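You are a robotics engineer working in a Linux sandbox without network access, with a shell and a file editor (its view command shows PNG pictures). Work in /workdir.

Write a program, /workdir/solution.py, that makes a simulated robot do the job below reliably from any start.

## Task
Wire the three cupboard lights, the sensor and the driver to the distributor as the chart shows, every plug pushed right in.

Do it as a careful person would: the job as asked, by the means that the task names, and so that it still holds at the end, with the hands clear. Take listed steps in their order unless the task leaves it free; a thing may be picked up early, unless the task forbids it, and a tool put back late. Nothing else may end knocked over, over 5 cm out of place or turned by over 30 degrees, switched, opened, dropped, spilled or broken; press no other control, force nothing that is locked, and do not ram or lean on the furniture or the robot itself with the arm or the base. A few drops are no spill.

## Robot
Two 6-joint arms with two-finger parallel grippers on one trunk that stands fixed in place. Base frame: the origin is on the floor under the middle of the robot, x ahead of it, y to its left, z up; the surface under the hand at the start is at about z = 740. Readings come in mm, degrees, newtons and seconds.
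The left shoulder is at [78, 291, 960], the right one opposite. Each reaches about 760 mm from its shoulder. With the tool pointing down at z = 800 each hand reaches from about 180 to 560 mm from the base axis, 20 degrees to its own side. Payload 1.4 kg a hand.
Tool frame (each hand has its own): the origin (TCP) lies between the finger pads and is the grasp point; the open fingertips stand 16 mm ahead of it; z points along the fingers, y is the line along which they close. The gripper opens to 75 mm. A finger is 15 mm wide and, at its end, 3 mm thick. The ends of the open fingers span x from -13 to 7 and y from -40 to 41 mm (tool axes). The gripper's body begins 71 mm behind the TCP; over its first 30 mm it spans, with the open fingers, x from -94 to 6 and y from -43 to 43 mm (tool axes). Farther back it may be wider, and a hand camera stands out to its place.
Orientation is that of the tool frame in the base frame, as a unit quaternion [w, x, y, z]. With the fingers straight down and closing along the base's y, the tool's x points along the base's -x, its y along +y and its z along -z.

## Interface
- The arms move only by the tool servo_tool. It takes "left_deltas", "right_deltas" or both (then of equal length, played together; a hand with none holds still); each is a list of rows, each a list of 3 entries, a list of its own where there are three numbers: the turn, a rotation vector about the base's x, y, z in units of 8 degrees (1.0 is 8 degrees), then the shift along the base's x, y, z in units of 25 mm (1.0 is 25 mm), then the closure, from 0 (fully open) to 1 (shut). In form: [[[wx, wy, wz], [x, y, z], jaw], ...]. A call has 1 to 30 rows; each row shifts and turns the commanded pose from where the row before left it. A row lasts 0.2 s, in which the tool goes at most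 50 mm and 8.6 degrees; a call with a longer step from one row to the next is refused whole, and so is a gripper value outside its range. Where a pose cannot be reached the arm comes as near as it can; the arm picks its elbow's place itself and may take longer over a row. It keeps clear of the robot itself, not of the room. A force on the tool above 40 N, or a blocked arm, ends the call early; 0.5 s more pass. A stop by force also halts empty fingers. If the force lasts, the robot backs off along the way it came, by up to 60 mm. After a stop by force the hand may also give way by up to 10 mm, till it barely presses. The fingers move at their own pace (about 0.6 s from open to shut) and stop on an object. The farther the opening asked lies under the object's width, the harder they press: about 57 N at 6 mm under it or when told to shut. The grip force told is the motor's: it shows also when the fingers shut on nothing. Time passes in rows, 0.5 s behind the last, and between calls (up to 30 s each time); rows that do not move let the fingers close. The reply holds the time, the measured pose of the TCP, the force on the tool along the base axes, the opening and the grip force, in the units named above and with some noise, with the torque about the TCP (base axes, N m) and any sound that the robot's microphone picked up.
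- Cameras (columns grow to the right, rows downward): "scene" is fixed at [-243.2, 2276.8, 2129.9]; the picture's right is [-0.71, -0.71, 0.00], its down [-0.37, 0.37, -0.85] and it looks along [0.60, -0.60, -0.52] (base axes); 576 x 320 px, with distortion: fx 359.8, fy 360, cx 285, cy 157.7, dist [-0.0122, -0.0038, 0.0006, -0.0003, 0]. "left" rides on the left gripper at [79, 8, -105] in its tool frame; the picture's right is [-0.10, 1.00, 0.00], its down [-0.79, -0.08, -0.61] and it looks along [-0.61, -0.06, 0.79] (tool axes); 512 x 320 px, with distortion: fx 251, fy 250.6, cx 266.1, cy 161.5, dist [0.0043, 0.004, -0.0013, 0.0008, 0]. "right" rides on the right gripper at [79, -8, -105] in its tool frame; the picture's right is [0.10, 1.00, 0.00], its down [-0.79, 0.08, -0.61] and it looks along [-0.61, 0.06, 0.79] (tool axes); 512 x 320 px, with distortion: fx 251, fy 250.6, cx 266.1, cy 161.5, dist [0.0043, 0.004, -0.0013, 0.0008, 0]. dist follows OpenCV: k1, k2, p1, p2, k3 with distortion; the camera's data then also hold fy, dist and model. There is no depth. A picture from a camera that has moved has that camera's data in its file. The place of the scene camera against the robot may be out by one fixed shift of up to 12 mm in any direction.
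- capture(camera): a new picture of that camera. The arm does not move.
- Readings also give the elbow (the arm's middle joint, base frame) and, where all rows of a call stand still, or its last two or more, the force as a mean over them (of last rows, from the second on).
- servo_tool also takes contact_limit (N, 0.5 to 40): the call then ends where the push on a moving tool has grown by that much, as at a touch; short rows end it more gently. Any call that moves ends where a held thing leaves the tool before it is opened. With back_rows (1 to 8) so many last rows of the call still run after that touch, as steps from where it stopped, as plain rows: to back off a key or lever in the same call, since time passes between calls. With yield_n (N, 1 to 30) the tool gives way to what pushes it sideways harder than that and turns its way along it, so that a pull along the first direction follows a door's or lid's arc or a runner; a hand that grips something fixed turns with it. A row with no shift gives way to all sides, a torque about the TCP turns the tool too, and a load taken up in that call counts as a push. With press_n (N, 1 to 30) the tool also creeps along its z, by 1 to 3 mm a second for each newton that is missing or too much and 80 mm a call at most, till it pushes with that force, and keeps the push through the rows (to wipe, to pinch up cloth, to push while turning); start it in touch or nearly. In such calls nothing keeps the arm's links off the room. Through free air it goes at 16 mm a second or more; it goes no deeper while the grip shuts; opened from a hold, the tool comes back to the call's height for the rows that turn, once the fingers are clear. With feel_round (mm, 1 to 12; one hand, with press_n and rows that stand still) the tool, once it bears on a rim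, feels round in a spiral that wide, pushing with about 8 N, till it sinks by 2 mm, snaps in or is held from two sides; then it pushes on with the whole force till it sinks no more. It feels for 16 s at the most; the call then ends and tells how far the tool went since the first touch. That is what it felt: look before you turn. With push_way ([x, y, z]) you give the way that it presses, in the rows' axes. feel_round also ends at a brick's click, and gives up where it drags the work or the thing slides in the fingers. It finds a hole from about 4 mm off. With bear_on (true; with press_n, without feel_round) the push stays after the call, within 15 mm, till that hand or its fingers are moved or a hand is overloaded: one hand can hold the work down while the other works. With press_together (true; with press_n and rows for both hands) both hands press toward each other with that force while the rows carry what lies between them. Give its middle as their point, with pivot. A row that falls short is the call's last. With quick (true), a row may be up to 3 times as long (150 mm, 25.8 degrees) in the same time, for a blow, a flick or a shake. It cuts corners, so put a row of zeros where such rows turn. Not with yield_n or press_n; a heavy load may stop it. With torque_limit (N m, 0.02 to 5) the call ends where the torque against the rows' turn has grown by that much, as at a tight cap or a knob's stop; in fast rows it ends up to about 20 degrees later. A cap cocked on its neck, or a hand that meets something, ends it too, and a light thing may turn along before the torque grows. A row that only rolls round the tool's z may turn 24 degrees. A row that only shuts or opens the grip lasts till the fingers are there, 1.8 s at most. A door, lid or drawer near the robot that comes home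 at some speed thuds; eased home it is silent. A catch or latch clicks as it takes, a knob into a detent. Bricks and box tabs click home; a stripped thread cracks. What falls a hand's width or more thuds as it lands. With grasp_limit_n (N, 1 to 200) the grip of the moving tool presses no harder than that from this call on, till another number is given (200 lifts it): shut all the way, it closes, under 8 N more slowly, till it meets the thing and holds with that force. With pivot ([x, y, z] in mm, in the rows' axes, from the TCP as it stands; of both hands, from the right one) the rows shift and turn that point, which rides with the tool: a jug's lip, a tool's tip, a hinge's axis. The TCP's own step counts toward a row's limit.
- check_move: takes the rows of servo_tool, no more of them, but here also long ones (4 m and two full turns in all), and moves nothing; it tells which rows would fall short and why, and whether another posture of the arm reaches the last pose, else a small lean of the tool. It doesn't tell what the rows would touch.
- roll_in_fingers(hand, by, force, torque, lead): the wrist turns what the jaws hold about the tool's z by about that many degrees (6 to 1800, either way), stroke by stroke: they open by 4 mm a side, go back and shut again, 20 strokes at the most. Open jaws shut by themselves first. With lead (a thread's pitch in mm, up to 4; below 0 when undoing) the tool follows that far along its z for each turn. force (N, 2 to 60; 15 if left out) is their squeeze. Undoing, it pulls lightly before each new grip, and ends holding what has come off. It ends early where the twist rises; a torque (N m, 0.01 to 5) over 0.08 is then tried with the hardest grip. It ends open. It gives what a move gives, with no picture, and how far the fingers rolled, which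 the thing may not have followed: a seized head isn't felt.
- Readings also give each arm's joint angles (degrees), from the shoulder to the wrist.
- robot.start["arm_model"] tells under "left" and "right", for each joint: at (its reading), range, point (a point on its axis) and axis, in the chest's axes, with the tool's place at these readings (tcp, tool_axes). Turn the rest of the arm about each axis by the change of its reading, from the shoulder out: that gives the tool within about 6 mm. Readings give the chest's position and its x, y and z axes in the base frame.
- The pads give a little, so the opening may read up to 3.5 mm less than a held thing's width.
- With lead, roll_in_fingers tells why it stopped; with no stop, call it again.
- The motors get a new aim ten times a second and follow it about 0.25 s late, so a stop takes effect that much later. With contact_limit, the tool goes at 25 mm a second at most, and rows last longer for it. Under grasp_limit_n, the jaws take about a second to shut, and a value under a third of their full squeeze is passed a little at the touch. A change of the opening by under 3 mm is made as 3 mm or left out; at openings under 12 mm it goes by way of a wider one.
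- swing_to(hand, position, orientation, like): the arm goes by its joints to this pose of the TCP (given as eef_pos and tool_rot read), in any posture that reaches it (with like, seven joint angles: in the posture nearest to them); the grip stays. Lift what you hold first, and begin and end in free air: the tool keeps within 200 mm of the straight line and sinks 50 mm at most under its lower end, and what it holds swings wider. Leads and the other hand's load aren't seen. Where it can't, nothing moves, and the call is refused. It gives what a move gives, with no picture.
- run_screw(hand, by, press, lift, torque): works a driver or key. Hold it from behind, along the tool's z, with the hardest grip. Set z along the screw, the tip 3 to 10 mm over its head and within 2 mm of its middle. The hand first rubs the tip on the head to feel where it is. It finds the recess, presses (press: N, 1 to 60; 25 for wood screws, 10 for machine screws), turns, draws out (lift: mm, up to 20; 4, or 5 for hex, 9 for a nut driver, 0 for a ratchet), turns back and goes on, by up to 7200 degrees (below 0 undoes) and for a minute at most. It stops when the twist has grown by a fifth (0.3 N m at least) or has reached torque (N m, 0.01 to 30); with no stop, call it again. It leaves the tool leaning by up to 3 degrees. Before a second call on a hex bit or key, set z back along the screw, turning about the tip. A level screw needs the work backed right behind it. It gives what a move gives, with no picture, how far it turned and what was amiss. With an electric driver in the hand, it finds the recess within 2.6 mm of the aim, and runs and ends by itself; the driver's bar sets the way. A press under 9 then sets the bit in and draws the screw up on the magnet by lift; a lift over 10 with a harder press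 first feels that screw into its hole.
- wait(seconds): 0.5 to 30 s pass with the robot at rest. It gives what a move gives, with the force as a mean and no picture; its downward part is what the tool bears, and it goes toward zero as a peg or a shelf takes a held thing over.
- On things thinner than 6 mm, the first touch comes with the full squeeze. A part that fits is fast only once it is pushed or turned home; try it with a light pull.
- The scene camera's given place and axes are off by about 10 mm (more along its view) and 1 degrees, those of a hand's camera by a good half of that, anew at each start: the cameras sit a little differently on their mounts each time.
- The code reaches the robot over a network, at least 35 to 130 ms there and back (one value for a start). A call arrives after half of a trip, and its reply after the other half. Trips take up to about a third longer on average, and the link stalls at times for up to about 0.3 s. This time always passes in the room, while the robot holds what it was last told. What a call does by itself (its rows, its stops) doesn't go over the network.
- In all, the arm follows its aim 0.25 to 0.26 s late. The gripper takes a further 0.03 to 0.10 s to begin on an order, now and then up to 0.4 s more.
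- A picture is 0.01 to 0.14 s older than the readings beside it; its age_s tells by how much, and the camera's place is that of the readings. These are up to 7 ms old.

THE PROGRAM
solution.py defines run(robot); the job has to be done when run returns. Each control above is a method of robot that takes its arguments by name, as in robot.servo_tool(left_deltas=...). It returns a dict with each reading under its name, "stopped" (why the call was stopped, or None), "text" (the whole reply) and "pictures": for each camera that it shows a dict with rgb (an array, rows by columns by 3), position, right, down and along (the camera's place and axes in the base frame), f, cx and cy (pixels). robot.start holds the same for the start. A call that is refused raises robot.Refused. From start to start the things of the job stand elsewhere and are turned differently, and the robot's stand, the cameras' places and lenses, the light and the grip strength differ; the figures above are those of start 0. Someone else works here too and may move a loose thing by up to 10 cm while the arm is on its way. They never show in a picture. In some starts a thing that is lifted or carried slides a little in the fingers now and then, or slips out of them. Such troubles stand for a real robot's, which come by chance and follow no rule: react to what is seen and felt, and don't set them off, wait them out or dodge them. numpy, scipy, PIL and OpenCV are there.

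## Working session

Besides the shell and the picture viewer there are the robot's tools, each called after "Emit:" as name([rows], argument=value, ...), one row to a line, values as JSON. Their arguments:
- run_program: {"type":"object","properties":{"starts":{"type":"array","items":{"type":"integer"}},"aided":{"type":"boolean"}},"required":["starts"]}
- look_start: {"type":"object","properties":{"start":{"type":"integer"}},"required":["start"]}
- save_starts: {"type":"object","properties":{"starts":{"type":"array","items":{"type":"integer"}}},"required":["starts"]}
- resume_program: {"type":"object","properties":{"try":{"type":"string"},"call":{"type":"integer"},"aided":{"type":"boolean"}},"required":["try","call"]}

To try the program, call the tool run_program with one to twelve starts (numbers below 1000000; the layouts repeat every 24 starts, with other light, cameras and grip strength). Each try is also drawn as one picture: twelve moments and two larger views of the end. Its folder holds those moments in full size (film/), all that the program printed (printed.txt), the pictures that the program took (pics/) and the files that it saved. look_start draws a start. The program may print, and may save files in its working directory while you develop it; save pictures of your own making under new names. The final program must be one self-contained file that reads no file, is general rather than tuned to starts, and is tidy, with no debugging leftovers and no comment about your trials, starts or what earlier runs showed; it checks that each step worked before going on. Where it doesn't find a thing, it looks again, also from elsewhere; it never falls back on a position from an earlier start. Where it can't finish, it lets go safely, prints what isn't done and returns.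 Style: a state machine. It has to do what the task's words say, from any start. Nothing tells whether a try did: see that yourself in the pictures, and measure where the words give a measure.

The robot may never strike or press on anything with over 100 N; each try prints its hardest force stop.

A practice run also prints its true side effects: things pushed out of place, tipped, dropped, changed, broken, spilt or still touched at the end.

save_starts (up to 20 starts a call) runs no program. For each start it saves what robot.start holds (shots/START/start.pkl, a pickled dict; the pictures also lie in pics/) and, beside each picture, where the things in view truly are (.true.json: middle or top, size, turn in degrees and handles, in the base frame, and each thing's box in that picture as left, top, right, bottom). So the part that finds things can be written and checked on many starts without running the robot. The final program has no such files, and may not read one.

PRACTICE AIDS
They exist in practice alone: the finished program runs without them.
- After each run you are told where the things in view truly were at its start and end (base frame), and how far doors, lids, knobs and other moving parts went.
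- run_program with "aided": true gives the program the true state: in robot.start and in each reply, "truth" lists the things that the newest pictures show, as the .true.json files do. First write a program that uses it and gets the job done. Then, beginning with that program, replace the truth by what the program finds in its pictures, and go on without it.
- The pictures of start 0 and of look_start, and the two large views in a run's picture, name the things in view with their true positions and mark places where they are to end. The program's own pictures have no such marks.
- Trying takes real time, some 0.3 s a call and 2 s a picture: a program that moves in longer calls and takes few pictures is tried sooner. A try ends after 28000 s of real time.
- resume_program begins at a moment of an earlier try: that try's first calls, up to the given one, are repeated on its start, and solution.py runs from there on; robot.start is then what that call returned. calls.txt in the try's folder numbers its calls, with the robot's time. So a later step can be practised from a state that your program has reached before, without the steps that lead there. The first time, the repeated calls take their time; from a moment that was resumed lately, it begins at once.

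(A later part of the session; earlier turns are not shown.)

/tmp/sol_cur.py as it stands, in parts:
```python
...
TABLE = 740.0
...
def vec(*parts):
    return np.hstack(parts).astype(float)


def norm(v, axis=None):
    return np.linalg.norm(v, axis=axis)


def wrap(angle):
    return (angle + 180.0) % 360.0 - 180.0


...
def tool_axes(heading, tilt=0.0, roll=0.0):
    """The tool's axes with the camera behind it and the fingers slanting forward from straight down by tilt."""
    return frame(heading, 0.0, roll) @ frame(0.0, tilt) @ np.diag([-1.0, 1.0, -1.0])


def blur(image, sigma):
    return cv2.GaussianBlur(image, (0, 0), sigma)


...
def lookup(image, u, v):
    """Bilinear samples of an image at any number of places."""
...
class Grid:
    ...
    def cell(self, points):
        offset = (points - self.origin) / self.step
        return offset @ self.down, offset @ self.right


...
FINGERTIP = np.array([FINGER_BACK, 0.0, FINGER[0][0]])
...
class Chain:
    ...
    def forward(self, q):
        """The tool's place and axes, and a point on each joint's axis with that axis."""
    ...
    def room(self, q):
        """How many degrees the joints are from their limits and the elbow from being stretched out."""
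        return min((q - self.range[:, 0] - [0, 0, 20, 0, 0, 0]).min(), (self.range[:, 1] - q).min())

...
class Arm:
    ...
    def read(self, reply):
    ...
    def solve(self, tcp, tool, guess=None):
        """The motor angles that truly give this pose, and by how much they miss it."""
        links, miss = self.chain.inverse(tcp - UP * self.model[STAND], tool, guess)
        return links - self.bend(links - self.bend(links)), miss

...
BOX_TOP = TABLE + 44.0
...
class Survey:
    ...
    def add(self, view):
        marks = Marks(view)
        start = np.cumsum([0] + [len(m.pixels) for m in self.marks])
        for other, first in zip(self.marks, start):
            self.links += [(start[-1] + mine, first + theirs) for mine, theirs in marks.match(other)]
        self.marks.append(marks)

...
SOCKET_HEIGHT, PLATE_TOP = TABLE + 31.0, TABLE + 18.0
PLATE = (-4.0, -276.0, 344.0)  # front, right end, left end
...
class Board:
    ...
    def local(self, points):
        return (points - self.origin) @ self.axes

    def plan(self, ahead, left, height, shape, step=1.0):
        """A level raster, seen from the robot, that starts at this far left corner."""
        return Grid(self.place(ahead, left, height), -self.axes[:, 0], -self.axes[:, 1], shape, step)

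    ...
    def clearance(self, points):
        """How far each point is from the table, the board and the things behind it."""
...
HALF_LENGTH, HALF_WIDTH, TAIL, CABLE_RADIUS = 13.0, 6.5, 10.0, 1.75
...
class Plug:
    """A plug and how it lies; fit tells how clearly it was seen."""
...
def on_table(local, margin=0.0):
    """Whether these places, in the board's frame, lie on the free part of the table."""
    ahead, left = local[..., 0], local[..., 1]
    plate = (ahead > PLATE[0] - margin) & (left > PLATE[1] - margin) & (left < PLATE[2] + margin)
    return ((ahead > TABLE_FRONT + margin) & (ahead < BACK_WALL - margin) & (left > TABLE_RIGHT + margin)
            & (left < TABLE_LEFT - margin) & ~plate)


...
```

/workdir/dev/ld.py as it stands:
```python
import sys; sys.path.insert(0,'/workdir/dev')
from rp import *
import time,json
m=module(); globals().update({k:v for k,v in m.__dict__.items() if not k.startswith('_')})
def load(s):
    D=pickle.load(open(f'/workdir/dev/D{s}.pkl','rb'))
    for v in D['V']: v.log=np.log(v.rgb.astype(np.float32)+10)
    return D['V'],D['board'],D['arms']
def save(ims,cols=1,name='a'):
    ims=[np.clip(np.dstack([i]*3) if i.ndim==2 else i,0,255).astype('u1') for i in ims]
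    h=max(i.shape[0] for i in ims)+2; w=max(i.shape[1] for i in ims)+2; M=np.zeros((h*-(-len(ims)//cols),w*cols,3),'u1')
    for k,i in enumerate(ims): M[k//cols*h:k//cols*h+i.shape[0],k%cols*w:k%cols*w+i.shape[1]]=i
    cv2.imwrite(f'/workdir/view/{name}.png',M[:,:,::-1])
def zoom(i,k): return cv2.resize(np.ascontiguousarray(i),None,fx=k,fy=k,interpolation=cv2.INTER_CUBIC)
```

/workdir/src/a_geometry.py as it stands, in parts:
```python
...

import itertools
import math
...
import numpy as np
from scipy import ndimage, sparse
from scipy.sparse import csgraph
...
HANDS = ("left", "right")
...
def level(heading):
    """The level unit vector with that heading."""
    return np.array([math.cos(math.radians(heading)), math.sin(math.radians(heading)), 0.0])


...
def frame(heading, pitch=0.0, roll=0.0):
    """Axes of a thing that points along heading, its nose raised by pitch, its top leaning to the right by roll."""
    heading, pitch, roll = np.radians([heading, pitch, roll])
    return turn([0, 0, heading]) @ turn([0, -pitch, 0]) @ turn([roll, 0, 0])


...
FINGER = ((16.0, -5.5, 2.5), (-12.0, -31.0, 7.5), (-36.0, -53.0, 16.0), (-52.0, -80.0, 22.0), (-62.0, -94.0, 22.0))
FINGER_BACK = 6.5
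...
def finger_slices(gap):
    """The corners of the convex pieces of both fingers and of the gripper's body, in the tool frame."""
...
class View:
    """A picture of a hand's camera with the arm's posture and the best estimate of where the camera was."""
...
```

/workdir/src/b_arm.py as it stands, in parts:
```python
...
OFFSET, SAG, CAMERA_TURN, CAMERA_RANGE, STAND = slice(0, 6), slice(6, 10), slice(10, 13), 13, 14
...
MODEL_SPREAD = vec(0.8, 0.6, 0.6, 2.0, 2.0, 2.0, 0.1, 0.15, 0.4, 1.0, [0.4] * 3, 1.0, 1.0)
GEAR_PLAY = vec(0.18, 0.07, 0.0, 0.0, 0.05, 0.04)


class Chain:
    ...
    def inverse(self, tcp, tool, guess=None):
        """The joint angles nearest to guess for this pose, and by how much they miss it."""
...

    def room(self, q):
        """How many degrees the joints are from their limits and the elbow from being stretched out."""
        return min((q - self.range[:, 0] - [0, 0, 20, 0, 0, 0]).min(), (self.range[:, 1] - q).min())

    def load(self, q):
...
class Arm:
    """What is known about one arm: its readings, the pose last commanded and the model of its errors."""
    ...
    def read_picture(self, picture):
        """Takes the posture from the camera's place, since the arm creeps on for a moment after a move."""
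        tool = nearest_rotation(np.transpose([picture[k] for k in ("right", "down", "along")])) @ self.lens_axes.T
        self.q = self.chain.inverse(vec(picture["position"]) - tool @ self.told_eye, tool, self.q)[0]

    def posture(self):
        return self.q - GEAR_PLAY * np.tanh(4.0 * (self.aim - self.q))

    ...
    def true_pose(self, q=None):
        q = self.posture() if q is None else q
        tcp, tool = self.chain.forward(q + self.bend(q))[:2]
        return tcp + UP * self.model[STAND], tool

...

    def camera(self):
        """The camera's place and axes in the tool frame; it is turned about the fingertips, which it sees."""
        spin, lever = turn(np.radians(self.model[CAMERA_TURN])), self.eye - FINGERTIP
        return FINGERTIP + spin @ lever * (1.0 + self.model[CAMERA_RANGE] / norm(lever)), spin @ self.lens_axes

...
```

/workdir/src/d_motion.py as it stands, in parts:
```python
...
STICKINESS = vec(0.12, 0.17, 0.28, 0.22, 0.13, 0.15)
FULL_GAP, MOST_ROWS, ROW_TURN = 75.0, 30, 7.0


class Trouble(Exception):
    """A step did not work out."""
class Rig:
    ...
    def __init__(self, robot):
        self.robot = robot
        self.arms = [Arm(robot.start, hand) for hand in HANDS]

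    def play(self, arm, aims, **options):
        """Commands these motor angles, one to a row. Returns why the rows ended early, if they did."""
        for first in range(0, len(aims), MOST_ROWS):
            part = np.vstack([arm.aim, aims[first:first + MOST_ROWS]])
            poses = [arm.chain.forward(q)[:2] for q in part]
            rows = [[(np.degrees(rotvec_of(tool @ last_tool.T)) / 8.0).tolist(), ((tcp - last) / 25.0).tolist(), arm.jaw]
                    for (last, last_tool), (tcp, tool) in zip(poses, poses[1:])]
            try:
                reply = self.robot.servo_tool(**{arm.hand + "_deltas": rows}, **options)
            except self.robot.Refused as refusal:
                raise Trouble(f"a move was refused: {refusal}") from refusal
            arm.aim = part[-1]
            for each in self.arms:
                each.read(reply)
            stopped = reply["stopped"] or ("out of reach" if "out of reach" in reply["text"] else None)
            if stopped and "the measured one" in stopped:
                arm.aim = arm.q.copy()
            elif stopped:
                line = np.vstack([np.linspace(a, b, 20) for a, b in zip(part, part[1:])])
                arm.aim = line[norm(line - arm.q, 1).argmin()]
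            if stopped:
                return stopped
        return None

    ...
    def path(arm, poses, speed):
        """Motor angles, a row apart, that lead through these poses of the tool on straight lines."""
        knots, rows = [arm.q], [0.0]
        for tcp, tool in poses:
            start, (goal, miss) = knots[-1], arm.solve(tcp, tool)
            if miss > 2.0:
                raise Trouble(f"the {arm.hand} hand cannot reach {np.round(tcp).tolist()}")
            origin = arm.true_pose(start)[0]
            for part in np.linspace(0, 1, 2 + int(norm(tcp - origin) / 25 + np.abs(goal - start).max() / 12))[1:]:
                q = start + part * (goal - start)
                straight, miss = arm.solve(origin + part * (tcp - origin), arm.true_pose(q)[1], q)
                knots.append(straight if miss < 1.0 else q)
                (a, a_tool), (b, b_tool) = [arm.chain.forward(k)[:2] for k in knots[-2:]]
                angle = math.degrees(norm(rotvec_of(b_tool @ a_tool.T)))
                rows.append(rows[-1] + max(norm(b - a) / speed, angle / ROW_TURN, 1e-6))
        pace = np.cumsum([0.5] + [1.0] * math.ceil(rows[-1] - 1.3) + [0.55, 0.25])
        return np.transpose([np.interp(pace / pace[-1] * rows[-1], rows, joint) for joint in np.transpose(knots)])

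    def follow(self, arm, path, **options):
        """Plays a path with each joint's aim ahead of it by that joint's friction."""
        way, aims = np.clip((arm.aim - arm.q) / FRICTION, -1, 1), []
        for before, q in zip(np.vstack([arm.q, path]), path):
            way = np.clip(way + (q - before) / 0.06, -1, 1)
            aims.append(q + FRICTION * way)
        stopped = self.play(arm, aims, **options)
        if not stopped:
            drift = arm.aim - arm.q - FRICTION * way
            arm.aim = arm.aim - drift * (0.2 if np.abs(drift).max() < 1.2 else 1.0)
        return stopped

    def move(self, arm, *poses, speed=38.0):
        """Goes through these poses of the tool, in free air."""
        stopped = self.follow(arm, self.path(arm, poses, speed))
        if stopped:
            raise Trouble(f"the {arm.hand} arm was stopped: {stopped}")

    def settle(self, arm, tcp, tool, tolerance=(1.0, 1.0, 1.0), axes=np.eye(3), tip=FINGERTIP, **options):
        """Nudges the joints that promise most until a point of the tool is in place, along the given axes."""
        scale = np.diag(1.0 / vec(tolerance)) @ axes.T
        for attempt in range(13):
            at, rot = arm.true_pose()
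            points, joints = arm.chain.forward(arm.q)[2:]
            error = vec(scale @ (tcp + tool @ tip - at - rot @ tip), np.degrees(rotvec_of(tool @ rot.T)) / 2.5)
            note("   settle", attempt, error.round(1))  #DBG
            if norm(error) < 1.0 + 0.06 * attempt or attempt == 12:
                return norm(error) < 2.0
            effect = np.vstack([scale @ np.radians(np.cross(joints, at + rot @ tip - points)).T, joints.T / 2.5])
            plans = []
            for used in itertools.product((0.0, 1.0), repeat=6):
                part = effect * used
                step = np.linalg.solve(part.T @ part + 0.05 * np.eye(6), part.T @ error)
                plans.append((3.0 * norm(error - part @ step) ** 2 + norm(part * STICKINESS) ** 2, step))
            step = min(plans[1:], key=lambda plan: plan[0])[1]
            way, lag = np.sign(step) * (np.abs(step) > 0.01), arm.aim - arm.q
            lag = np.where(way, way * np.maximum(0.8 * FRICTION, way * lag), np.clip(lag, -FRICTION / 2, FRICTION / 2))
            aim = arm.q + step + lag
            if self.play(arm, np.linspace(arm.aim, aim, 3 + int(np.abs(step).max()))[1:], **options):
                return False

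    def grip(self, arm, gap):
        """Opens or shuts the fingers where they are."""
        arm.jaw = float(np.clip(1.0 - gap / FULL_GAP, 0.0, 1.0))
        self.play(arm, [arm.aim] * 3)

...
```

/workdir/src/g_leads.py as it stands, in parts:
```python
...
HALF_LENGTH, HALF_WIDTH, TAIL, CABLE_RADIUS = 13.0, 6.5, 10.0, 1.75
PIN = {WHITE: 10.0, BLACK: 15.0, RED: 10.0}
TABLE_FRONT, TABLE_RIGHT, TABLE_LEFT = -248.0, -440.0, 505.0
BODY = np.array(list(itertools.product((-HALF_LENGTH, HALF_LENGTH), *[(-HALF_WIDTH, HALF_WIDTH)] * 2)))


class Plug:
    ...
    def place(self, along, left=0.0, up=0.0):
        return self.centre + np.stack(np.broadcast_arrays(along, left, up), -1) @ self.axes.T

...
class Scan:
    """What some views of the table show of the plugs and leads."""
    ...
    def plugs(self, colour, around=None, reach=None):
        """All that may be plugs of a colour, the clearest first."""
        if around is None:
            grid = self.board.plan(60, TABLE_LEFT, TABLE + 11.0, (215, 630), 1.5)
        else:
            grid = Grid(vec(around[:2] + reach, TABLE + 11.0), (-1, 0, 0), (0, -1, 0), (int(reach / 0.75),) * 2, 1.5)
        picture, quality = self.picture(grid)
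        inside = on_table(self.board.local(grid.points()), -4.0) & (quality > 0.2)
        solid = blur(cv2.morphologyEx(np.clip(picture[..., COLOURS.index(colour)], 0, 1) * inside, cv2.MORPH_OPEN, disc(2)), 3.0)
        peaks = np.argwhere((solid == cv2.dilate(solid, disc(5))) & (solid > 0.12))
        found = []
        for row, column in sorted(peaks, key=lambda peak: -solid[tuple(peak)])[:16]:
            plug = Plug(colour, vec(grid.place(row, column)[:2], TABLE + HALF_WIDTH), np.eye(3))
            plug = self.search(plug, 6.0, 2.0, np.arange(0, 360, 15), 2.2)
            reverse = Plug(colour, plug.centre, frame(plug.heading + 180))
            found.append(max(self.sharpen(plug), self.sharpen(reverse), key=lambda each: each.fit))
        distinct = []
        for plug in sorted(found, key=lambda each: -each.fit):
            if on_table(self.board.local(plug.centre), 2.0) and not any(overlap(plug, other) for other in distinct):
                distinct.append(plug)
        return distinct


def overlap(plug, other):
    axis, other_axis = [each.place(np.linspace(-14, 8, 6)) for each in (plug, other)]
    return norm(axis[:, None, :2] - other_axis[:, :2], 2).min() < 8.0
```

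```bash
cd /workdir && python3 - <<'EOF'
import re
s=open('src/g_leads.py').read()
s=s.replace('''        return distinct


def overlap''','''        return distinct

    def misfits(self, plugs):
        """For each two of these white plugs, how badly a white cable of the right length fits between their tails."""
        grid = self.board.plan(20.0, TABLE_LEFT, TABLE + 3.0, (290, 945))
        picture, quality = self.picture(grid)
        gaps = np.where(quality > 0.2, 1.0 - np.clip(blur(picture[..., 0], 0.7) / 0.7, 0.0, 1.0), 0.6).astype(np.float32)
        tails, ways = [np.array([complex(*grid.cell(plug.place(along))) for plug in plugs])
                       for along in (-HALF_LENGTH - TAIL, -HALF_LENGTH - TAIL - 1.0)]
        ways = ways - tails
        costs = np.empty((len(plugs), len(plugs)))
        for k, (tail, way) in enumerate(zip(tails, ways)):
            ends, courses, cost = trace(gaps, tail, way, CABLE[WHITE])
            miss = (ends[:, None] - tails) / ways
            costs[k] = (cost[:, None] + (miss.real / 3.0) ** 2 + (miss.imag / 2.0) ** 2
                        + (np.angle(-courses[:, None] / ways, deg=True) / 15.0) ** 2).min(0)
        return np.minimum(0.5 * (costs + costs.T), WORST_MISFIT)


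def trace(gaps, start, way, length):
    """The ends, last directions and costs of the smooth lines of that length that keep best off the gaps.

    Places and directions are complex numbers: row + i * column.
    """
    count, bends = round(length / 6.0), np.array([-24.0, -12.0, -4.0, 0.0, 4.0, 12.0, 24.0])
    ends, ways, costs = np.array([start]), np.array([way]), np.zeros(1)
    for _ in range(count):
        ways = ways[:, None] * np.exp(1j * np.radians(bends))
        middles, ends = [(ends[:, None] + ways * part * length / count).ravel() for part in (0.5, 1.0)]
        costs = (costs[:, None] + (bends / 22.0) ** 2).ravel() + sum(lookup(gaps, p.imag, p.real) for p in (middles, ends))
        ways, order = ways.ravel(), costs.argsort()
        cells = np.round(ends.real / 2.0) + 1e3 * np.round(ends.imag / 3.0) + 1e6 * np.round(np.angle(ways, deg=True) / 10.0)
        keep = order[np.sort(np.unique(cells[order], return_index=True)[1])[:1500]]
        ends, ways, costs = ends[keep], ways[keep], costs[keep]
    return ends, ways, costs


def overlap''')
s=s.replace('''PIN = {WHITE: 10.0, BLACK: 15.0, RED: 10.0}
''','''PIN = {WHITE: 10.0, BLACK: 15.0, RED: 10.0}
CABLE = {WHITE: 435.0, BLACK: 270.0, RED: 245.0}  # from tail to tail, or to the driver
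WORST_MISFIT = 70.0
''')
open('src/g_leads.py','w').write(s)
EOF
cat > dev/t4.py <<'EOF'
exec(open('/workdir/dev/ld.py').read())
np.set_printoptions(precision=0)
for s in (2,4,5,9,13,14,0):
    V,b,A=load(s); S=Scan([v for v in V if v.tag=='lead'],b); P=sorted(S.plugs(WHITE)[:6],key=lambda p:(abs(wrap(p.heading-90))>90,-p.centre[0]))
    print(s,[b.local(p.centre)[:2].round() for p in P])
    for L in (428,432,436,440):
        m.CABLE[WHITE]=L; t=time.time(); C=S.misfits(P); print('  ',L,round(time.time()-t,1),*C[:3,3:])
EOF
python3 dev/t4.py
```

```text
2 [array([-25., 406.]), array([-90., 396.]), array([-140.,  336.]), array([-109.,  -59.]), array([-122., -131.]), array([-174.,  -65.])]
   428 0.9 [12. 70. 70.] [17. 70.  6.] [70.  6. 70.]
   432 0.9 [13. 70. 70.] [19. 70.  8.] [70.  8. 70.]
   436 1.0 [16. 70. 70.] [21. 70. 14.] [70. 13. 70.]
   440 1.0 [25. 70. 70.] [29. 70. 21.] [70. 19. 70.]
4 [array([-22., 239.]), array([-132.,  273.]), array([-214.,  309.]), array([ -26., -184.]), array([ -86., -226.]), array([-198., -163.])]
   428 0.8 [70. 22. 70.] [14. 70. 70.] [70. 70.  4.]
   432 0.9 [70. 23. 70.] [16. 70. 70.] [70. 70.  6.]
   436 0.7 [70. 28. 70.] [20. 70. 70.] [70. 70. 10.]
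   440 0.7 [70. 34. 70.] [26. 70. 70.] [70. 70. 18.]
5 [array([-33., 375.]), array([-91., 252.]), array([-171.,  309.]), array([ -83., -219.]), array([-143.,  -85.]), array([-208., -163.])]
   428 0.8 [70.  5. 70.] [ 4. 70. 70.] [70. 70.  4.]
   432 1.0 [70.  6. 70.] [ 5. 70. 70.] [70. 70.  4.]
   436 0.8 [70. 11. 70.] [ 9. 70. 70.] [70. 70.  8.]
   440 0.9 [70. 18. 70.] [17. 70. 70.] [70. 70. 15.]
9 [array([-13., 403.]), array([-110.,  224.]), array([-188.,  386.]), array([-124.,  -55.]), array([-146.,  -81.]), array([-210., -237.])]
   428 0.9 [ 6. 70. 70.] [70. 70.  5.] [70.  3. 70.]
   432 0.8 [ 8. 70. 70.] [70. 70.  6.] [70.  6. 70.]
   436 1.0 [13. 70. 70.] [70. 70. 12.] [70. 11. 70.]
   440 0.9 [23. 70. 70.] [70. 70. 17.] [70. 18. 70.]
13 [array([-16., 248.]), array([-27., 391.]), array([-197.,  339.]), array([ -26., -226.]), array([-143.,  -69.]), array([-207., -135.])]
   428 0.8 [22. 70. 70.] [70.  5. 70.] [70. 70.  6.]
   432 0.8 [22. 70. 70.] [70.  4. 70.] [70. 70.  5.]
   436 0.8 [25. 70. 70.] [70.  7. 70.] [70. 70.  7.]
   440 0.8 [31. 70. 70.] [70. 13. 70.] [70. 70. 13.]
14 [array([-14., 364.]), array([-143.,  336.]), array([-176.,  245.]), array([ -77., -134.]), array([ -81., -221.]), array([-132.,  -93.])]
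   428 0.8 [70. 70. 13.] [11. 70. 47.] [70.  7. 70.]
   432 1.0 [70. 70. 12.] [ 8. 70. 62.] [70.  4. 70.]
   436 1.0 [70. 70. 14.] [ 9. 70. 70.] [70.  5. 70.]
   440 0.8 [66. 70. 19.] [14. 70. 70.] [70. 10. 70.]
0 [array([-121.,  341.]), array([-123.,  233.]), array([-177.,  300.]), array([ -71., -132.]), array([-104., -242.]), array([-225., -173.])]
   428 0.8 [ 8. 70. 70.] [70.  6. 70.] [70. 70.  5.]
   432 0.8 [ 6. 70. 70.] [70.  4. 70.] [70. 70.  4.]
   436 0.8 [ 9. 70. 70.] [70.  6. 70.] [70. 70.  6.]
   440 0.8 [13. 70. 70.] [70. 11. 70.] [70. 70. 12.]
```

```bash
cd /workdir && sed -i 's/CABLE = {WHITE: 435.0, BLACK: 270.0/CABLE = {WHITE: 430.0, BLACK: 265.0/' src/g_leads.py
cat > /tmp/k.py <<'EOF'
exec(open('/workdir/dev/ld.py').read())
V,b,A=load(0)
for a in A:
    c=a.chain; print(c.at,c.range.T)
    for q in (vec(0,0,90,0,90,0),vec(0,0,0,0,90,0),vec(10,20,60,15,70,30)):
        t,R,P,X=c.forward(q); print(q,t,'\n',R,'\n',np.c_[P,X])
    t0=time.time()
    for k in range(50): a.solve(vec(400,a.side*(100+k),760),tool_axes(20,30))
    print((time.time()-t0)/50)
EOF
python3 /tmp/k.py | head -80
```

```text
[25.24  6.14 87.43 86.   90.32 25.01] [[-148.  -88.    2.  -88.    2. -118.]
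 [ 173.  118.  175.   88.  178.  118.]]
[ 0.  0. 90.  0. 90.  0.] [ 565.46  299.83 1240.03] 
 [[ 0.  0.  1.]
 [ 0.  1. -0.]
 [-1.  0.  0.]] 
 [[  60.12  300.08  919.2     0.      0.     -1.  ]
 [  80.16  300.01  960.1     0.      1.      0.  ]
 [  80.1   300.03 1224.11    0.      1.      0.  ]
 [ 325.16  299.91 1284.08    0.      1.      0.  ]
 [ 399.16  299.94 1323.52   -0.      0.      1.  ]
 [ 434.46  299.91 1284.03   -1.      0.     -0.  ]]
[ 0.  0.  0.  0. 90.  0.] [  64.18  300.08 1709.47] 
 [[ 1.  0. -0.]
 [-0.  1.  0.]
 [ 0. -0.  1.]] 
 [[  60.12  300.08  919.2     0.      0.     -1.  ]
 [  80.16  300.01  960.1     0.      1.      0.  ]
 [  80.1   300.03 1224.11    0.      1.      0.  ]
 [  20.13  300.06 1469.16    0.      1.      0.  ]
 [ -19.31  300.15 1543.16   -1.      0.     -0.  ]
 [  20.18  300.12 1578.47    0.     -0.     -1.  ]]
[10. 20. 60. 15. 70. 30.] [ 597.83  126.24 1252.4 ] 
 [[-0.32  0.39  0.86]
 [-0.42  0.76 -0.5 ]
 [-0.85 -0.52 -0.08]] 
 [[  60.12  300.08  919.2     0.      0.     -1.  ]
 [  79.84  296.53  960.1     0.17    0.98    0.  ]
 [ 168.71  280.84 1208.21    0.17    0.98    0.  ]
 [ 396.1   240.63 1309.82    0.17    0.98   -0.  ]
 [ 472.09  227.26 1342.66    0.09   -0.02    1.  ]
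 [ 499.14  210.2  1300.43   -0.86    0.5     0.08]]
0.0014103984832763673
[43.95 16.82 79.58 83.06 90.22 43.79] [[-148.  -88.    2.  -88.    2. -118.]
 [ 173.  118.  175.   88.  178.  118.]]
[ 0.  0. 90.  0. 90.  0.] [ 565.17 -300.11 1240.09] 
 [[-0.  0.  1.]
 [ 0.  1. -0.]
 [-1.  0. -0.]] 
 [[  59.88 -299.92  919.2     0.      0.      1.  ]
 [  79.89 -299.92  960.1     0.      1.      0.  ]
 [  79.88 -299.93 1224.09    0.      1.     -0.  ]
 [ 324.87 -300.04 1284.07    0.      1.      0.  ]
 [ 398.85 -300.04 1323.55   -0.     -0.     -1.  ]
 [ 434.18 -300.08 1284.04    1.     -0.     -0.  ]]
[ 0.  0.  0.  0. 90.  0.] [  63.89 -299.88 1709.37] 
 [[ 1.  0.  0.]
 [-0.  1. -0.]
 [-0.  0.  1.]] 
 [[  59.88 -299.92  919.2     0.      0.      1.  ]
 [  79.89 -299.92  960.1     0.      1.      0.  ]
 [  79.88 -299.93 1224.09    0.      1.     -0.  ]
 [  19.9  -299.9  1469.08    0.      1.      0.  ]
 [ -19.57 -299.85 1543.05    1.     -0.     -0.  ]
 [  19.94 -299.89 1578.38    0.     -0.      1.  ]]
[10. 20. 60. 15. 70. 30.] [ 597.71 -126.58 1252.43] 
 [[-0.32 -0.39  0.86]
 [ 0.42  0.76  0.5 ]
 [-0.85  0.52 -0.08]] 
 [[  59.88 -299.92  919.2     0.      0.      1.  ]
 [  79.59 -296.44  960.1    -0.17    0.98    0.  ]
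 [ 168.51 -280.82 1208.17   -0.17    0.98    0.  ]
 [ 395.87 -240.83 1309.79   -0.17    0.98    0.  ]
 [ 471.83 -227.44 1342.66   -0.09   -0.02   -1.  ]
 [ 498.93 -210.43 1300.41    0.86    0.5    -0.08]]
0.001280498504638672
```

```bash
cd /workdir && cat > /tmp/k.py <<'EOF'
exec(open('/workdir/dev/ld.py').read())
V,b,A=load(0)
def ok(a,p,R):
    q,miss=a.solve(p-R@FINGERTIP,R)
    if miss>.5 or a.chain.room(q)<4: return False
    t,_,P,_=a.chain.forward(q); return min(norm((P[4]-P[0])[:2]),norm((t-P[0])[:2]))>190
a=A[0]
for tilt in (30,20,0):
  print('tilt',tilt)
  for x in (500,430,360,290):
    row=[]
    for y in (450,350,250,150,50,-50,-150,-250):
        H=[h for h in range(-175,180,5) if ok(a,vec(x,y,743),tool_axes(h,tilt))]
        s='-' if not H else ','.join(f'{g[0]}:{g[-1]}' for g in np.split(H,np.flatnonzero(np.diff(H)>5)+1)); row.append(f'{s:>17}')
    print(x,*row)
print('insert')
for x in (469,519):
  for y in range(350,-300,-50):
    print(x,y,[(t,r) for t in (20,30,40) for r in (-20,0,20) if ok(a,vec(x-8,y,767),tool_axes(0,t,r))])
EOF
python3 /tmp/k.py
```

```text
tilt 30
500           -85:125           -95:110          -110:100           -120:85           -130:70           -105:25                 -                 -
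430           -80:125           -95:110           -110:95           -125:80           -135:70           -140:55            -100:0                 -
360           -75:130           -90:110           -110:90           -125:75           -140:65           -150:55           -135:20                 -
290           -65:135           -85:110           -110:85           -130:70           -145:55           -160:45           -165:40          -105:-30
tilt 20
500           -90:130          -100:115          -115:105           -125:90           -135:80             -75:0                 -                 -
430           -85:130          -100:115          -115:100           -130:90           -140:75           -150:65                 -                 -
360           -80:135           -95:120          -115:100           -135:85           -145:70           -155:60           -130:15                 -
290           -75:140           -95:120           -115:95           -140:75           -155:60           -165:55           -170:45                 -
tilt 0
500           -95:140          -110:125          -120:115          -135:100    -145:-95,35:90                 -                 -                 -
430           -95:140          -110:130          -125:110          -140:100           -150:85   -160:-110,25:75                 -                 -
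360           -90:150          -110:130          -130:110           -145:95           -155:80           -165:70   -170:-160,50:60                 -
290           -85:155          -110:135          -135:110           -155:90           -165:75           -175:65    -175:-125,0:55                 -
insert
469 350 [(20, -20), (20, 0), (20, 20), (30, -20), (30, 0), (30, 20), (40, -20), (40, 0), (40, 20)]
469 300 [(20, -20), (20, 0), (20, 20), (30, -20), (30, 0), (30, 20), (40, -20), (40, 0), (40, 20)]
469 250 [(20, -20), (20, 0), (20, 20), (30, -20), (30, 0), (30, 20), (40, -20), (40, 0), (40, 20)]
469 200 [(20, -20), (20, 0), (20, 20), (30, -20), (30, 0), (30, 20), (40, -20), (40, 0), (40, 20)]
469 150 [(20, -20), (20, 0), (20, 20), (30, -20), (30, 0), (30, 20), (40, -20), (40, 0), (40, 20)]
469 100 [(20, -20), (20, 0), (20, 20), (30, -20), (30, 0), (30, 20), (40, -20), (40, 0), (40, 20)]
469 50 [(20, -20), (20, 0), (20, 20), (30, -20), (30, 0), (30, 20), (40, -20), (40, 0), (40, 20)]
469 0 [(20, -20), (20, 0), (20, 20), (30, -20), (30, 0), (30, 20), (40, -20), (40, 0), (40, 20)]
469 -50 [(20, -20), (20, 0), (30, -20), (30, 0), (40, -20), (40, 0), (40, 20)]
469 -100 [(20, -20), (30, -20), (30, 0), (40, -20), (40, 0)]
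469 -150 [(20, -20), (30, -20), (40, -20), (40, 0)]
469 -200 [(30, -20), (40, -20)]
469 -250 []
519 350 [(20, -20), (20, 0), (20, 20), (30, -20), (30, 0), (30, 20), (40, -20), (40, 0), (40, 20)]
519 300 [(20, -20), (20, 0), (20, 20), (30, -20), (30, 0), (30, 20), (40, -20), (40, 0), (40, 20)]
519 250 [(20, -20), (20, 0), (20, 20), (30, -20), (30, 0), (30, 20), (40, -20), (40, 0), (40, 20)]
519 200 [(20, -20), (20, 0), (20, 20), (30, -20), (30, 0), (30, 20), (40, -20), (40, 0), (40, 20)]
519 150 [(20, -20), (20, 0), (20, 20), (30, -20), (30, 0), (30, 20), (40, -20), (40, 0), (40, 20)]
519 100 [(20, -20), (20, 0), (20, 20), (30, -20), (30, 0), (30, 20), (40, -20), (40, 0), (40, 20)]
519 50 [(20, -20), (20, 0), (30, -20), (30, 0), (30, 20), (40, -20), (40, 0), (40, 20)]
519 0 [(20, -20), (20, 0), (30, -20), (30, 0), (30, 20), (40, -20), (40, 0), (40, 20)]
519 -50 [(20, -20), (30, -20), (30, 0), (40, -20), (40, 0), (40, 20)]
519 -100 [(20, -20), (30, -20), (40, -20), (40, 0)]
519 -150 [(30, -20), (40, -20)]
519 -200 [(40, -20)]
519 -250 []
```

```bash
cd /workdir && python3 - <<'EOF'
s=open('src/b_arm.py').read()
s=s.replace('''    def room(self, q):
        """How many degrees the joints are from their limits and the elbow from being stretched out."""
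        return min((q - self.range[:, 0] - [0, 0, 20, 0, 0, 0]).min(), (self.range[:, 1] - q).min())
''','''    def room(self, tcp, tool):
        """How many degrees the joints have to spare in this pose; less than 0 where it is out of reach."""
        q, miss = self.inverse(tcp, tool)
        shoulder, wrist = self.forward(q)[2][[0, 5]]
        if miss > 0.5 or min(norm((tcp - shoulder)[:2]), norm((wrist - shoulder)[:2])) < SHOULDER_ROOM:
            return -1.0
        return min((q - self.range[:, 0] - [0, 0, 20, 0, 0, 0]).min(), (self.range[:, 1] - q).min())
''')
s=s.replace('''GEAR_PLAY = vec(0.18, 0.07, 0.0, 0.0, 0.05, 0.04)
''','''GEAR_PLAY = vec(0.18, 0.07, 0.0, 0.0, 0.05, 0.04)
SHOULDER_ROOM = 190.0
''')
s=s.replace('''    def camera(self):
''','''    def room(self, tcp, tool):
        """The degrees that the motors have to spare in this pose, given how far they read from the links."""
        return self.chain.room(tcp, tool) - 0.7 * np.abs(self.model[OFFSET]).max()

    def camera(self):
''')
open('src/b_arm.py','w').write(s)

s=open('src/d_motion.py').read()
s=s.replace('''FULL_GAP, MOST_ROWS, ROW_TURN = 75.0, 30, 7.0
''','''STIFFNESS = vec(80.0, 80.0, 80.0, 10.0, 10.0, 10.0)  # N m per radian
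FULL_GAP, MOST_ROWS, ROW_TURN = 75.0, 30, 7.0
CRUISE = TABLE + 90.0
GAZE = vec(-0.39, 0.0, 0.92)  # in the tool frame: where the camera sees past the fingers
''')
s=s.replace('''        self.arms = [Arm(robot.start, hand) for hand in HANDS]
''','''        self.arms = [Arm(robot.start, hand) for hand in HANDS]
        self.parked, self.heard = set(), ""
''')
s=s.replace('''            stopped = reply["stopped"] or''','''            self.heard += str(reply.get("heard") or "")
            stopped = reply["stopped"] or''')
s=s.replace('''        """Motor angles, a row apart, that lead through these poses of the tool on straight lines."""
        knots, rows = [arm.q], [0.0]
        for tcp, tool in poses:
            start, (goal, miss) = knots[-1], arm.solve(tcp, tool)
            if miss > 2.0:
                raise Trouble(f"the {arm.hand} hand cannot reach {np.round(tcp).tolist()}")
            origin = arm.true_pose(start)[0]
''','''        """Motor angles, a row apart, that lead on straight lines by way of these poses of the tool to the last one."""
        knots, rows = [arm.q], [0.0]
        for number, (tcp, tool) in enumerate(poses, 1):
            start, (goal, miss) = knots[-1], arm.solve(tcp, tool)
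            if miss > (3.0 if number == len(poses) else 30.0):
                raise Trouble(f"the {arm.hand} hand cannot reach {np.round(tcp).tolist()}")
            origin = arm.true_pose(start)[0]
''')
s=s.replace('''    def settle(self, arm, tcp, tool, tolerance=(1.0, 1.0, 1.0), axes=np.eye(3), tip=FINGERTIP, **options):''','''    def settle(self, arm, tcp, tool, tolerance, axes, tip=FINGERTIP, nudges=10):''')
s=s.replace("for attempt in range(13):","for attempt in range(nudges + 1):").replace("attempt == 12:","attempt == nudges:")
s=s.replace('''3 + int(np.abs(step).max()))[1:], **options):
                return False
''','''3 + int(np.abs(step).max()))[1:]):
                return False
''')
s=s.replace("def play(self, arm, aims, **options):","def play(self, arm, aims):").replace('''rows}, **options)''','''rows})''')
s=s.replace("def follow(self, arm, path, **options):","def follow(self, arm, path):").replace("self.play(arm, aims, **options)","self.play(arm, aims)")
s=s[:s.index('    def grip(self, arm, gap):')]+'''    def loaded(self, arm, tool, tip, force):
        """The motor angles that hold a point of the tool where it is, in these axes and against this force."""
        at, rot = arm.true_pose()
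        q = arm.solve(at + (rot - tool) @ tip, tool, arm.q)[0]
        at, rot, points, axes = arm.chain.forward(q)
        return q + np.degrees(np.cross(axes, (at + rot @ tip - points) / 1000.0) @ force / STIFFNESS)

    def ramp(self, arm, *aims, pace=2.5):
        """Leads the motors' aims evenly through these angles, by so many degrees a row at the most."""
        rows = [arm.aim]
        for aim in aims:
            rows += list(np.linspace(rows[-1], aim, 2 + int(np.abs(aim - rows[-1]).max() / pace))[1:])
        return self.play(arm, rows[1:])

    def grip(self, arm, gap):
        """Opens or shuts the fingers where they are."""
        arm.set_gap(gap)
        self.play(arm, [arm.aim] * 3)

    def travel(self, arm, tcp, tool):
        """Goes to a pose by way of the cruising height."""
        at, rot = arm.true_pose()
        over = vec(tcp[:2], max(tcp[2], CRUISE))
        way = [(vec(at[:2], CRUISE), rot)] if at[2] < CRUISE - 10.0 else []
        self.parked.discard(arm)
        self.move(arm, *way, (over, tool))
        if tcp[2] < CRUISE:
            self.move(arm, (tcp, tool), speed=20.0)

    def park(self, arm):
        if arm not in self.parked:
            self.travel(arm, vec(230.0, 430.0 * arm.side, 1000.0), tool_axes(30.0 * arm.side))
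            self.parked.add(arm)

    def reach(self, arm, tcp, tool):
        """Goes to a pose after the other arm has made room."""
        self.park(self.arms[1 - self.arms.index(arm)])
        self.travel(arm, tcp, tool)

    def look(self, arm):
        picture = self.robot.capture(camera=arm.hand)["pictures"][arm.hand]
        arm.read_picture(picture)
        return View(picture, arm)

    def behold(self, arms, point, heading, tilt, distance):
        """A view of a point from as near to this direction as one of the arms gets, or None."""
        for swing, lean in sorted(itertools.product((0, -20, 20, -45, 45), (0, 12, -10, 25, 40)), key=norm):
            tool = tool_axes(heading + swing, tilt + lean)
            for arm in arms:
                tcp = point - tool @ (arm.eye + distance * GAZE)
                if tcp[2] > BOX_TOP + 25.0 and arm.room(tcp, tool) > 2.0:
                    self.reach(arm, tcp, tool)
                    return self.look(arm)
        return None
'''
s=s.replace("FULL_GAP, MOST_ROWS, ROW_TURN = 75.0, 30, 7.0","MOST_ROWS, ROW_TURN = 30, 7.0")
open('src/d_motion.py','w').write(s)
s=open('src/b_arm.py').read()
s=s.replace("SHOULDER_ROOM = 190.0","SHOULDER_ROOM, FULL_GAP = 190.0, 75.0")
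s=s.replace('''    def posture(self):
''','''    def set_gap(self, gap):
        """Sets the opening that the fingers take in the next move."""
        self.jaw = float(np.clip(1.0 - gap / FULL_GAP, 0.0, 1.0))

    def posture(self):
''')
open('src/b_arm.py','w').write(s)
EOF
cat > src/h_plans.py <<'EOF'
# ----------------------------------------------------------------------------------------------------------------
# Plans: how to take a plug, and where to lay it down first if no hand can bring it to its socket as it lies
# ----------------------------------------------------------------------------------------------------------------

OPEN_GAP = 22.0
CROWDED = -48.0  # a plug nearer to the boxes than this would end under other plugs
CAMERA_BOX = np.array(list(itertools.product((63.0, 95.0), (-26.0, 26.0), (-121.0, -89.0))))


@functools.lru_cache(maxsize=None)
def hand_points(gap):
    """Points all over the fingers, the gripper's body and the camera, in the tool frame."""
    return np.array([a + part * (b - a) for piece in finger_slices(gap) + [CAMERA_BOX]
                     for a, b in itertools.combinations(piece, 2) for part in (0.0, 0.15, 0.35, 0.65, 1.0)])


def seat(board, colour, left, height=SOCKET_HEIGHT, out=0.0, roll=0.0):
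    """A plug in line with a socket, so far out of it."""
    return Plug(colour, board.place(-HALF_LENGTH - out, left, height), frame(board.heading, 0.0, roll))


class Grip:
    """A way to hold a plug: the pose of an arm's tool in the plug's frame."""

    def __init__(self, arm, tcp, tool, gap=OPEN_GAP):
        self.arm, self.tcp, self.tool, self.gap = arm, tcp, tool, gap
        self.wedged = False

    @classmethod
    def astride(cls, arm, tool, along, height, side=0.0, gap=OPEN_GAP):
        """The grip with the fingertips on both sides of this place on a lying plug, so high over the table."""
        tips = np.array([(x, y, FINGERTIP[2]) for x in (FINGER[0][1], FINGER_BACK) for y in (-gap / 2, gap / 2)]) @ tool.T
        return cls(arm, vec(along, side, height - HALF_WIDTH) - vec(tips.mean(0)[:2], tips[:, 2].min()), tool, gap)

    def closed(self, tcp, tool, plug):
        """The grip that comes of shutting the fingers in this pose, which centre and straighten the plug."""
        ahead = plug.axes[:, 0] @ tool * [1, 0, 1]
        ahead, side = ahead / norm(ahead), vec(0, np.sign(self.tool[1, 1]), 0)
        axes = np.array([ahead, side, np.cross(ahead, side)])
        return Grip(self.arm, axes @ ((tcp - plug.centre) @ tool * [1, 0, 1]), axes, self.gap)

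    @property
    def on_cable(self):
        return (self.tcp + self.tool @ FINGERTIP)[0] < -HALF_LENGTH - TAIL

    def pose(self, plug):
        return plug.place(*self.tcp), plug.axes @ self.tool

    def point(self, along):
        """A point on the plug's axis in the tool frame."""
        return (vec(along, 0, 0) - self.tcp) @ self.tool

    def held(self, colour):
        """Where the plug in the hand is now."""
        tcp, tool = self.arm.true_pose()
        return Plug(colour, tcp + tool @ self.point(0.0), tool @ self.tool.T)


class Plan:
    """Take a plug with a grip, then lay it down as goal shows or, with no goal, plug it in leaning by roll."""

    def __init__(self, cost, grip, roll=0.0, goal=None):
        self.cost, self.grip, self.roll, self.goal = cost, grip, roll, goal


class Planner:
    """Finds plans for one plug among the other plugs, loose and seated."""

    def __init__(self, arms, board, plug, socket, loose, seated, failures):
        self.arms, self.board, self.plug, self.socket = arms, board, plug, socket
        self.loose, self.seated = loose, seated
        self.along, self.height = ((-3.0, 3.0), (-6.0, 5.0), (-1.0, 2.0))[failures % 3]
        self.by_cable = failures % 4 == 2
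        self.entries = sorted(self.ways_in(), key=lambda plan: plan.cost)

    def strain(self, grip, plug):
        """A cost for holding a plug in this pose; infinite where the arm or the room does not allow it."""
        tcp, tool = grip.pose(plug)
        room = grip.arm.room(tcp, tool)
        if room < 1.5:
            return math.inf
        local = hand_points(round(grip.gap))
        points = tcp + local @ tool.T
        margin = 0.04 * (FINGERTIP[2] - local[:, 2]) - (1.5 if grip.wedged else 0.0)
        if (self.board.clearance(points) < margin).any() or any(self.touches(points, p, 35.0) for p in self.seated):
            return math.inf
        return 4.0 / room + 3.0 * sum(self.touches(points, other, 0.0) for other in self.loose)

    @staticmethod
    def touches(points, plug, below):
        """Whether any point lies in a plug or so far below it."""
        along, left, up = ((points - plug.centre) @ plug.axes).T
        return ((np.abs(along + 3.0) < 18.0) & (np.abs(left) < 8.0) & (up < 8.0) & (up > -8.0 - below)).any()

    def ways_in(self):
        """The grips, with the hand's lean, in which an arm can push the plug into its socket."""
        for arm, tilt in itertools.product(self.arms, (30, 22, 38)):
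            grip = Grip.astride(arm, tool_axes(0.0, tilt), self.along, self.height)
            costs = [(abs(roll) / 10.0 + max(self.strain(grip, seat(self.board, self.plug.colour, self.socket, out=out, roll=roll))
                                             for out in (0.0, 35.0)), roll) for roll in (0, -12, 12, -24, 24)]
            cost, roll = min(costs)
            if cost < math.inf:
                yield Plan(cost + abs(tilt - 30) / 20.0, grip, roll)

    def direct(self, plug):
        """The best plan that takes a plug from this pose straight to the socket, or None."""
        plans = [Plan(way.cost + self.strain(way.grip, plug), way.grip, way.roll) for way in self.entries]
        return min((plan for plan in plans if plan.cost < math.inf), key=lambda plan: plan.cost, default=None)

    def grips(self):
        """The grips that can lift the plug, whichever way round, as plans without a goal."""
        along, height = (-HALF_LENGTH - TAIL - 11.0, 0.7) if self.by_cable else (self.along, self.height)
        for arm, spin in itertools.product(self.arms, (0, 180)):
            for tilt, roll in itertools.product((10, -10, 30, 42), (0, -14, 14)):
                grip = Grip.astride(arm, tool_axes(spin, tilt, roll), along, height)
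                yield Plan(abs(tilt - 10) / 30.0 + abs(roll) / 10.0 + self.strain(grip, self.plug), grip)
            grip = self.wedge(arm, spin, along)
            if grip:
                yield Plan(2.0 + self.strain(grip, self.plug), grip)

    def wedge(self, arm, spin, along):
        """For a plug that lies along the plate: the grip with one finger sliding down the plate's front."""
        board, plug = self.board, self.plug
        way = math.copysign(90.0, wrap(plug.heading + spin - board.heading))
        ahead, left = board.local(plug.place(along))[:2]
        if ahead < -38.0 or abs(wrap(plug.heading + spin - board.heading - way)) > 35.0:
            return None
        gap = max(OPEN_GAP, PLATE[0] - ahead + HALF_WIDTH + 4.0)
        tool = plug.axes.T @ tool_axes(board.heading + way, 0.0, -math.copysign(14.0, way))
        middle = (board.place(PLATE[0] - FINGER[0][2] - 0.485 * gap, left) - plug.centre) @ plug.axes
        grip = Grip.astride(arm, tool, middle[0], 1.2, middle[1], gap)
        grip.wedged = True
        return grip

    def places(self, scan, anchor, taut):
        """Poses to lay the plug down in, each with a cost for the cable's bend, its pull and what lies there."""
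        board, plug = self.board, self.plug
        grid = board.plan(0.0, TABLE_LEFT, TABLE + 3.0, (130, 475), 2.0)
        clutter = np.clip(scan.picture(grid)[0].max(2) - 0.25, 0.0, 1.0)
        footprint = np.meshgrid(np.arange(-24.0, 30.0, 3.0), np.arange(-18.0, 19.0, 3.0))
        needed = wrap(board.heading - plug.heading)
        turns = [0.0] + [angle * math.copysign(1.0, needed) for angle in np.arange(20.0, abs(needed) + 10.0, 15.0)]
        for angle in turns:
            chord = 110.0 * np.sinc(angle / 360.0)
            natural = plug.centre - 110.0 * level(plug.heading) + chord * level(plug.heading + angle / 2)
            for shift in itertools.product(np.arange(-140.0, 141.0, 20.0), repeat=2):
                goal = Plug(plug.colour, natural + vec(shift, 0.0), frame(plug.heading + angle))
                local = board.local(goal.centre)
                stretch = -math.inf if anchor is None else norm(goal.place(-HALF_LENGTH - TAIL - 25.0) - anchor) + 25.0
                stretch -= CABLE[plug.colour]
                if local[0] < CROWDED - 20.0 and on_table(local, 35.0) and not (taut and stretch > -25.0):
                    rows, columns = grid.cell(goal.place(*footprint))
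                    yield (norm(shift) / 40.0 + abs(angle) / 60.0 + max(stretch, 0.0) / 60.0
                           + 40.0 * lookup(clutter, columns, rows).mean()
                           + 5.0 * any(norm(other.centre - goal.centre) < 45.0 for other in self.loose)), goal

    def detour(self, scan, anchor, taut):
        """A plan that lays the plug where it can go on to its socket, or else on the way to such a place; or None."""
        plans = sorted((plan for plan in self.grips() if plan.cost < math.inf), key=lambda plan: plan.cost)[:8]
        closed = [plan.grip.closed(*plan.grip.pose(self.plug), self.plug) for plan in plans]

        def carry(cost, goal):
            return min((Plan(cost + plan.cost + self.strain(grip, goal), plan.grip, goal=goal)
                        for plan, grip in zip(plans, closed)), key=lambda plan: plan.cost)

        if not plans:
            return None
        places = sorted(self.places(scan, anchor, taut), key=lambda place: place[0])
        best = Plan(math.inf, None)
        for cost, goal in places:
            if cost + plans[0].cost > best.cost - 1.0:
                break
            sprung = Plug(goal.colour, goal.centre, frame(goal.heading + np.clip(wrap(self.plug.heading - goal.heading) / 4, -14, 14)))
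            onward = self.direct(sprung)
            if onward and self.direct(goal):
                best = min(best, carry(cost + onward.cost, goal), key=lambda plan: plan.cost)
        if best.cost < math.inf:
            return best
        stage = self.board.place(-110.0, self.socket)
        places = [(0.3 * cost + norm(goal.centre - stage) / 40.0 + abs(wrap(goal.heading - self.board.heading)) / 20.0, goal)
                  for cost, goal in places if norm(goal.centre - self.plug.centre) > 30.0]
        onward = (carry(*place) for place in sorted(places, key=lambda place: place[0]))
        return next((plan for plan in onward if plan.cost < math.inf), None)
EOF
sed -i 's/^import itertools/import functools\nimport itertools/; s/^from scipy import ndimage, sparse/from scipy import ndimage, optimize, sparse/' src/a_geometry.py
cat > dev/t5.py <<'EOF'
exec(open('/workdir/dev/ld.py').read())
np.set_printoptions(precision=0)
def desc(p,b):
    if p is None: return 'None'
    g=p.grip; z=g.tool[:,2]
    return f"{g.arm.hand[0]} c{p.cost:.1f} z{z.round(2).tolist()} rev{int(g.tool[1,1]<0)} w{int(g.wedged)} roll{p.roll}"+(f" -> {b.local(p.goal.centre)[:2]} h{p.goal.heading:.0f}" if p.goal else '')
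for s in map(int,sys.argv[1:]):
    V,b,A=load(s); S=Scan([v for v in V if v.tag=='lead'],b); P=S.plugs(WHITE)[:6]+S.plugs(BLACK)[:2]+S.plugs(RED)[:1]; print(s,b.origin)
    for p in P:
        l=b.local(p.centre); left=l[1]>100
        for sock in {WHITE:(297,) if left else (16,-223),BLACK:(139,) if left else (80,),RED:(-80,)}[p.colour]:
            t=time.time(); pl=Planner(A,b,p,sock,[q for q in P if q is not p],[],0); d=pl.direct(p)
            r=pl.detour(S,b.place(0,-144) if p.colour==RED else None,p.colour==RED) if d is None or l[0]>CROWDED else None
            print('  ',p.colour,l[:2],round(p.heading),sock,'|',desc(d,b),'|',desc(r,b),round(time.time()-t,1))
EOF
python3 dev/t5.py 0 2 13
```

```text
0 [468.  20.   0.]
   white [-177.  300.] 84 297 | l c0.3 z[0.5, 0.0, -0.87] rev0 w0 roll0 | None 0.1
   white [-121.  341.] 96 297 | l c0.3 z[0.5, 0.0, -0.87] rev0 w0 roll0 | None 0.1
   white [-104. -242.] -90 16 | l c0.3 z[0.5, 0.0, -0.87] rev0 w0 roll0 | None 0.1
   white [-104. -242.] -90 -223 | r c1.5 z[0.37, 0.0, -0.93] rev0 w0 roll0 | None 0.2
   white [-225. -173.] -97 16 | l c0.1 z[0.5, 0.0, -0.87] rev0 w0 roll0 | None 0.1
   white [-225. -173.] -97 -223 | l c1.9 z[0.62, 0.0, -0.79] rev0 w0 roll-12 | None 0.2
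   white [-123.  233.] 94 297 | l c1.1 z[0.37, 0.0, -0.93] rev0 w0 roll0 | None 0.1
   white [ -71. -132.] -85 16 | l c0.1 z[0.5, 0.0, -0.87] rev0 w0 roll0 | None 0.1
   white [ -71. -132.] -85 -223 | l c1.9 z[0.62, 0.0, -0.79] rev0 w0 roll-12 | None 0.1
   black [-13. 289.] 90 139 | None | l c4.0 z[-0.0, -0.24, -0.97] rev0 w1 roll0.0 -> [-73. 289.] h90 0.4
   black [-13. -14.] -89 80 | None | l c5.4 z[0.01, 0.24, -0.97] rev0 w1 roll0.0 -> [-133.  -36.] h-89 0.5
   red [-189. -252.] 139 -80 | None | r c2.2 z[-0.17, 0.0, -0.98] rev1 w0 roll0.0 -> [-175. -218.] h119 0.6
2 [491. -77.   0.]
   white [-109.  -59.] -102 16 | l c0.2 z[0.5, 0.0, -0.87] rev0 w0 roll0 | None 0.1
   white [-109.  -59.] -102 -223 | None | r c2.0 z[-0.17, 0.0, -0.98] rev1 w0 roll0.0 -> [-76. -59.] h-68 0.4
   white [-174.  -65.] -101 16 | l c0.2 z[0.5, 0.0, -0.87] rev0 w0 roll0 | None 0.1
   white [-174.  -65.] -101 -223 | None | r c2.8 z[-0.17, 0.0, -0.98] rev1 w0 roll0.0 -> [-160. -104.] h-66 0.5
   white [-90. 396.] 83 297 | l c0.2 z[0.5, 0.0, -0.87] rev0 w0 roll0 | None 0.1
   white [-122. -131.] -89 16 | l c0.3 z[0.5, 0.0, -0.87] rev0 w0 roll0 | None 0.1
   white [-122. -131.] -89 -223 | r c1.3 z[0.37, 0.0, -0.93] rev0 w0 roll0 | None 0.1
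   white [-140.  336.] 96 297 | l c1.2 z[0.37, 0.0, -0.93] rev0 w0 roll0 | None 0.1
   white [-25. 406.] 80 297 | l c0.2 z[0.5, 0.0, -0.87] rev0 w0 roll0 | l c2.2 z[0.17, 0.0, -0.98] rev0 w0 roll0.0 -> [-86. 445.] h80 0.4
   black [-11. -49.] -82 80 | None | r c3.9 z[0.04, 0.24, -0.97] rev1 w1 roll0.0 -> [-71. -30.] h-82 0.4
   black [-91. 240.] 114 139 | None | l c1.9 z[-0.17, 0.0, -0.98] rev1 w0 roll0.0 -> [-90. 181.] h114 0.5
   red [-133. -227.] 150 -80 | None | r c1.8 z[-0.17, 0.0, -0.98] rev1 w0 roll0.0 -> [ -86. -188.] h85 0.6
13 [491.  18.   0.]
   white [-207. -135.] -93 16 | l c0.1 z[0.5, 0.0, -0.87] rev0 w0 roll0 | None 0.1
   white [-207. -135.] -93 -223 | l c2.7 z[0.5, 0.0, -0.87] rev0 w0 roll-24 | None 0.1
   white [-143.  -69.] -104 16 | l c0.1 z[0.5, 0.0, -0.87] rev0 w0 roll0 | None 0.1
   white [-143.  -69.] -104 -223 | l c2.7 z[0.5, 0.0, -0.87] rev0 w0 roll-24 | None 0.1
   white [-197.  339.] 88 297 | l c0.2 z[0.5, 0.0, -0.87] rev0 w0 roll0 | None 0.1
   white [-27. 391.] 75 297 | l c0.2 z[0.5, 0.0, -0.87] rev0 w0 roll0 | l c1.8 z[0.17, 0.0, -0.98] rev0 w0 roll0.0 -> [-87. 390.] h75 0.4
   white [ -26. -226.] -93 16 | r c1.5 z[0.37, 0.0, -0.93] rev0 w0 roll0 | r c2.3 z[-0.17, 0.0, -0.98] rev1 w0 roll0.0 -> [ -86. -226.] h-93 0.5
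   white [ -26. -226.] -93 -223 | r c1.5 z[0.37, 0.0, -0.93] rev0 w0 roll0 | r c3.2 z[-0.17, 0.0, -0.98] rev1 w0 roll0.0 -> [ -86. -246.] h-93 0.6
   white [-16. 248.] 90 297 | None | l c7.7 z[-0.0, -0.24, -0.97] rev1 w1 roll0.0 -> [-96. 267.] h90 0.4
   black [-29. -50.] -87 80 | l c0.1 z[0.5, 0.0, -0.87] rev0 w0 roll0 | r c1.3 z[-0.17, 0.0, -0.98] rev1 w0 roll0.0 -> [-69. -51.] h-87 0.5
   black [-41. 251.] 94 139 | l c0.7 z[0.5, 0.0, -0.87] rev0 w0 roll0 | l c2.1 z[-0.17, 0.0, -0.98] rev1 w0 roll0.0 -> [-81. 290.] h94 0.5
   red [-159. -270.] 142 -80 | None | r c1.6 z[-0.17, 0.0, -0.98] rev1 w0 roll0.0 -> [-121. -242.] h92 0.5
```

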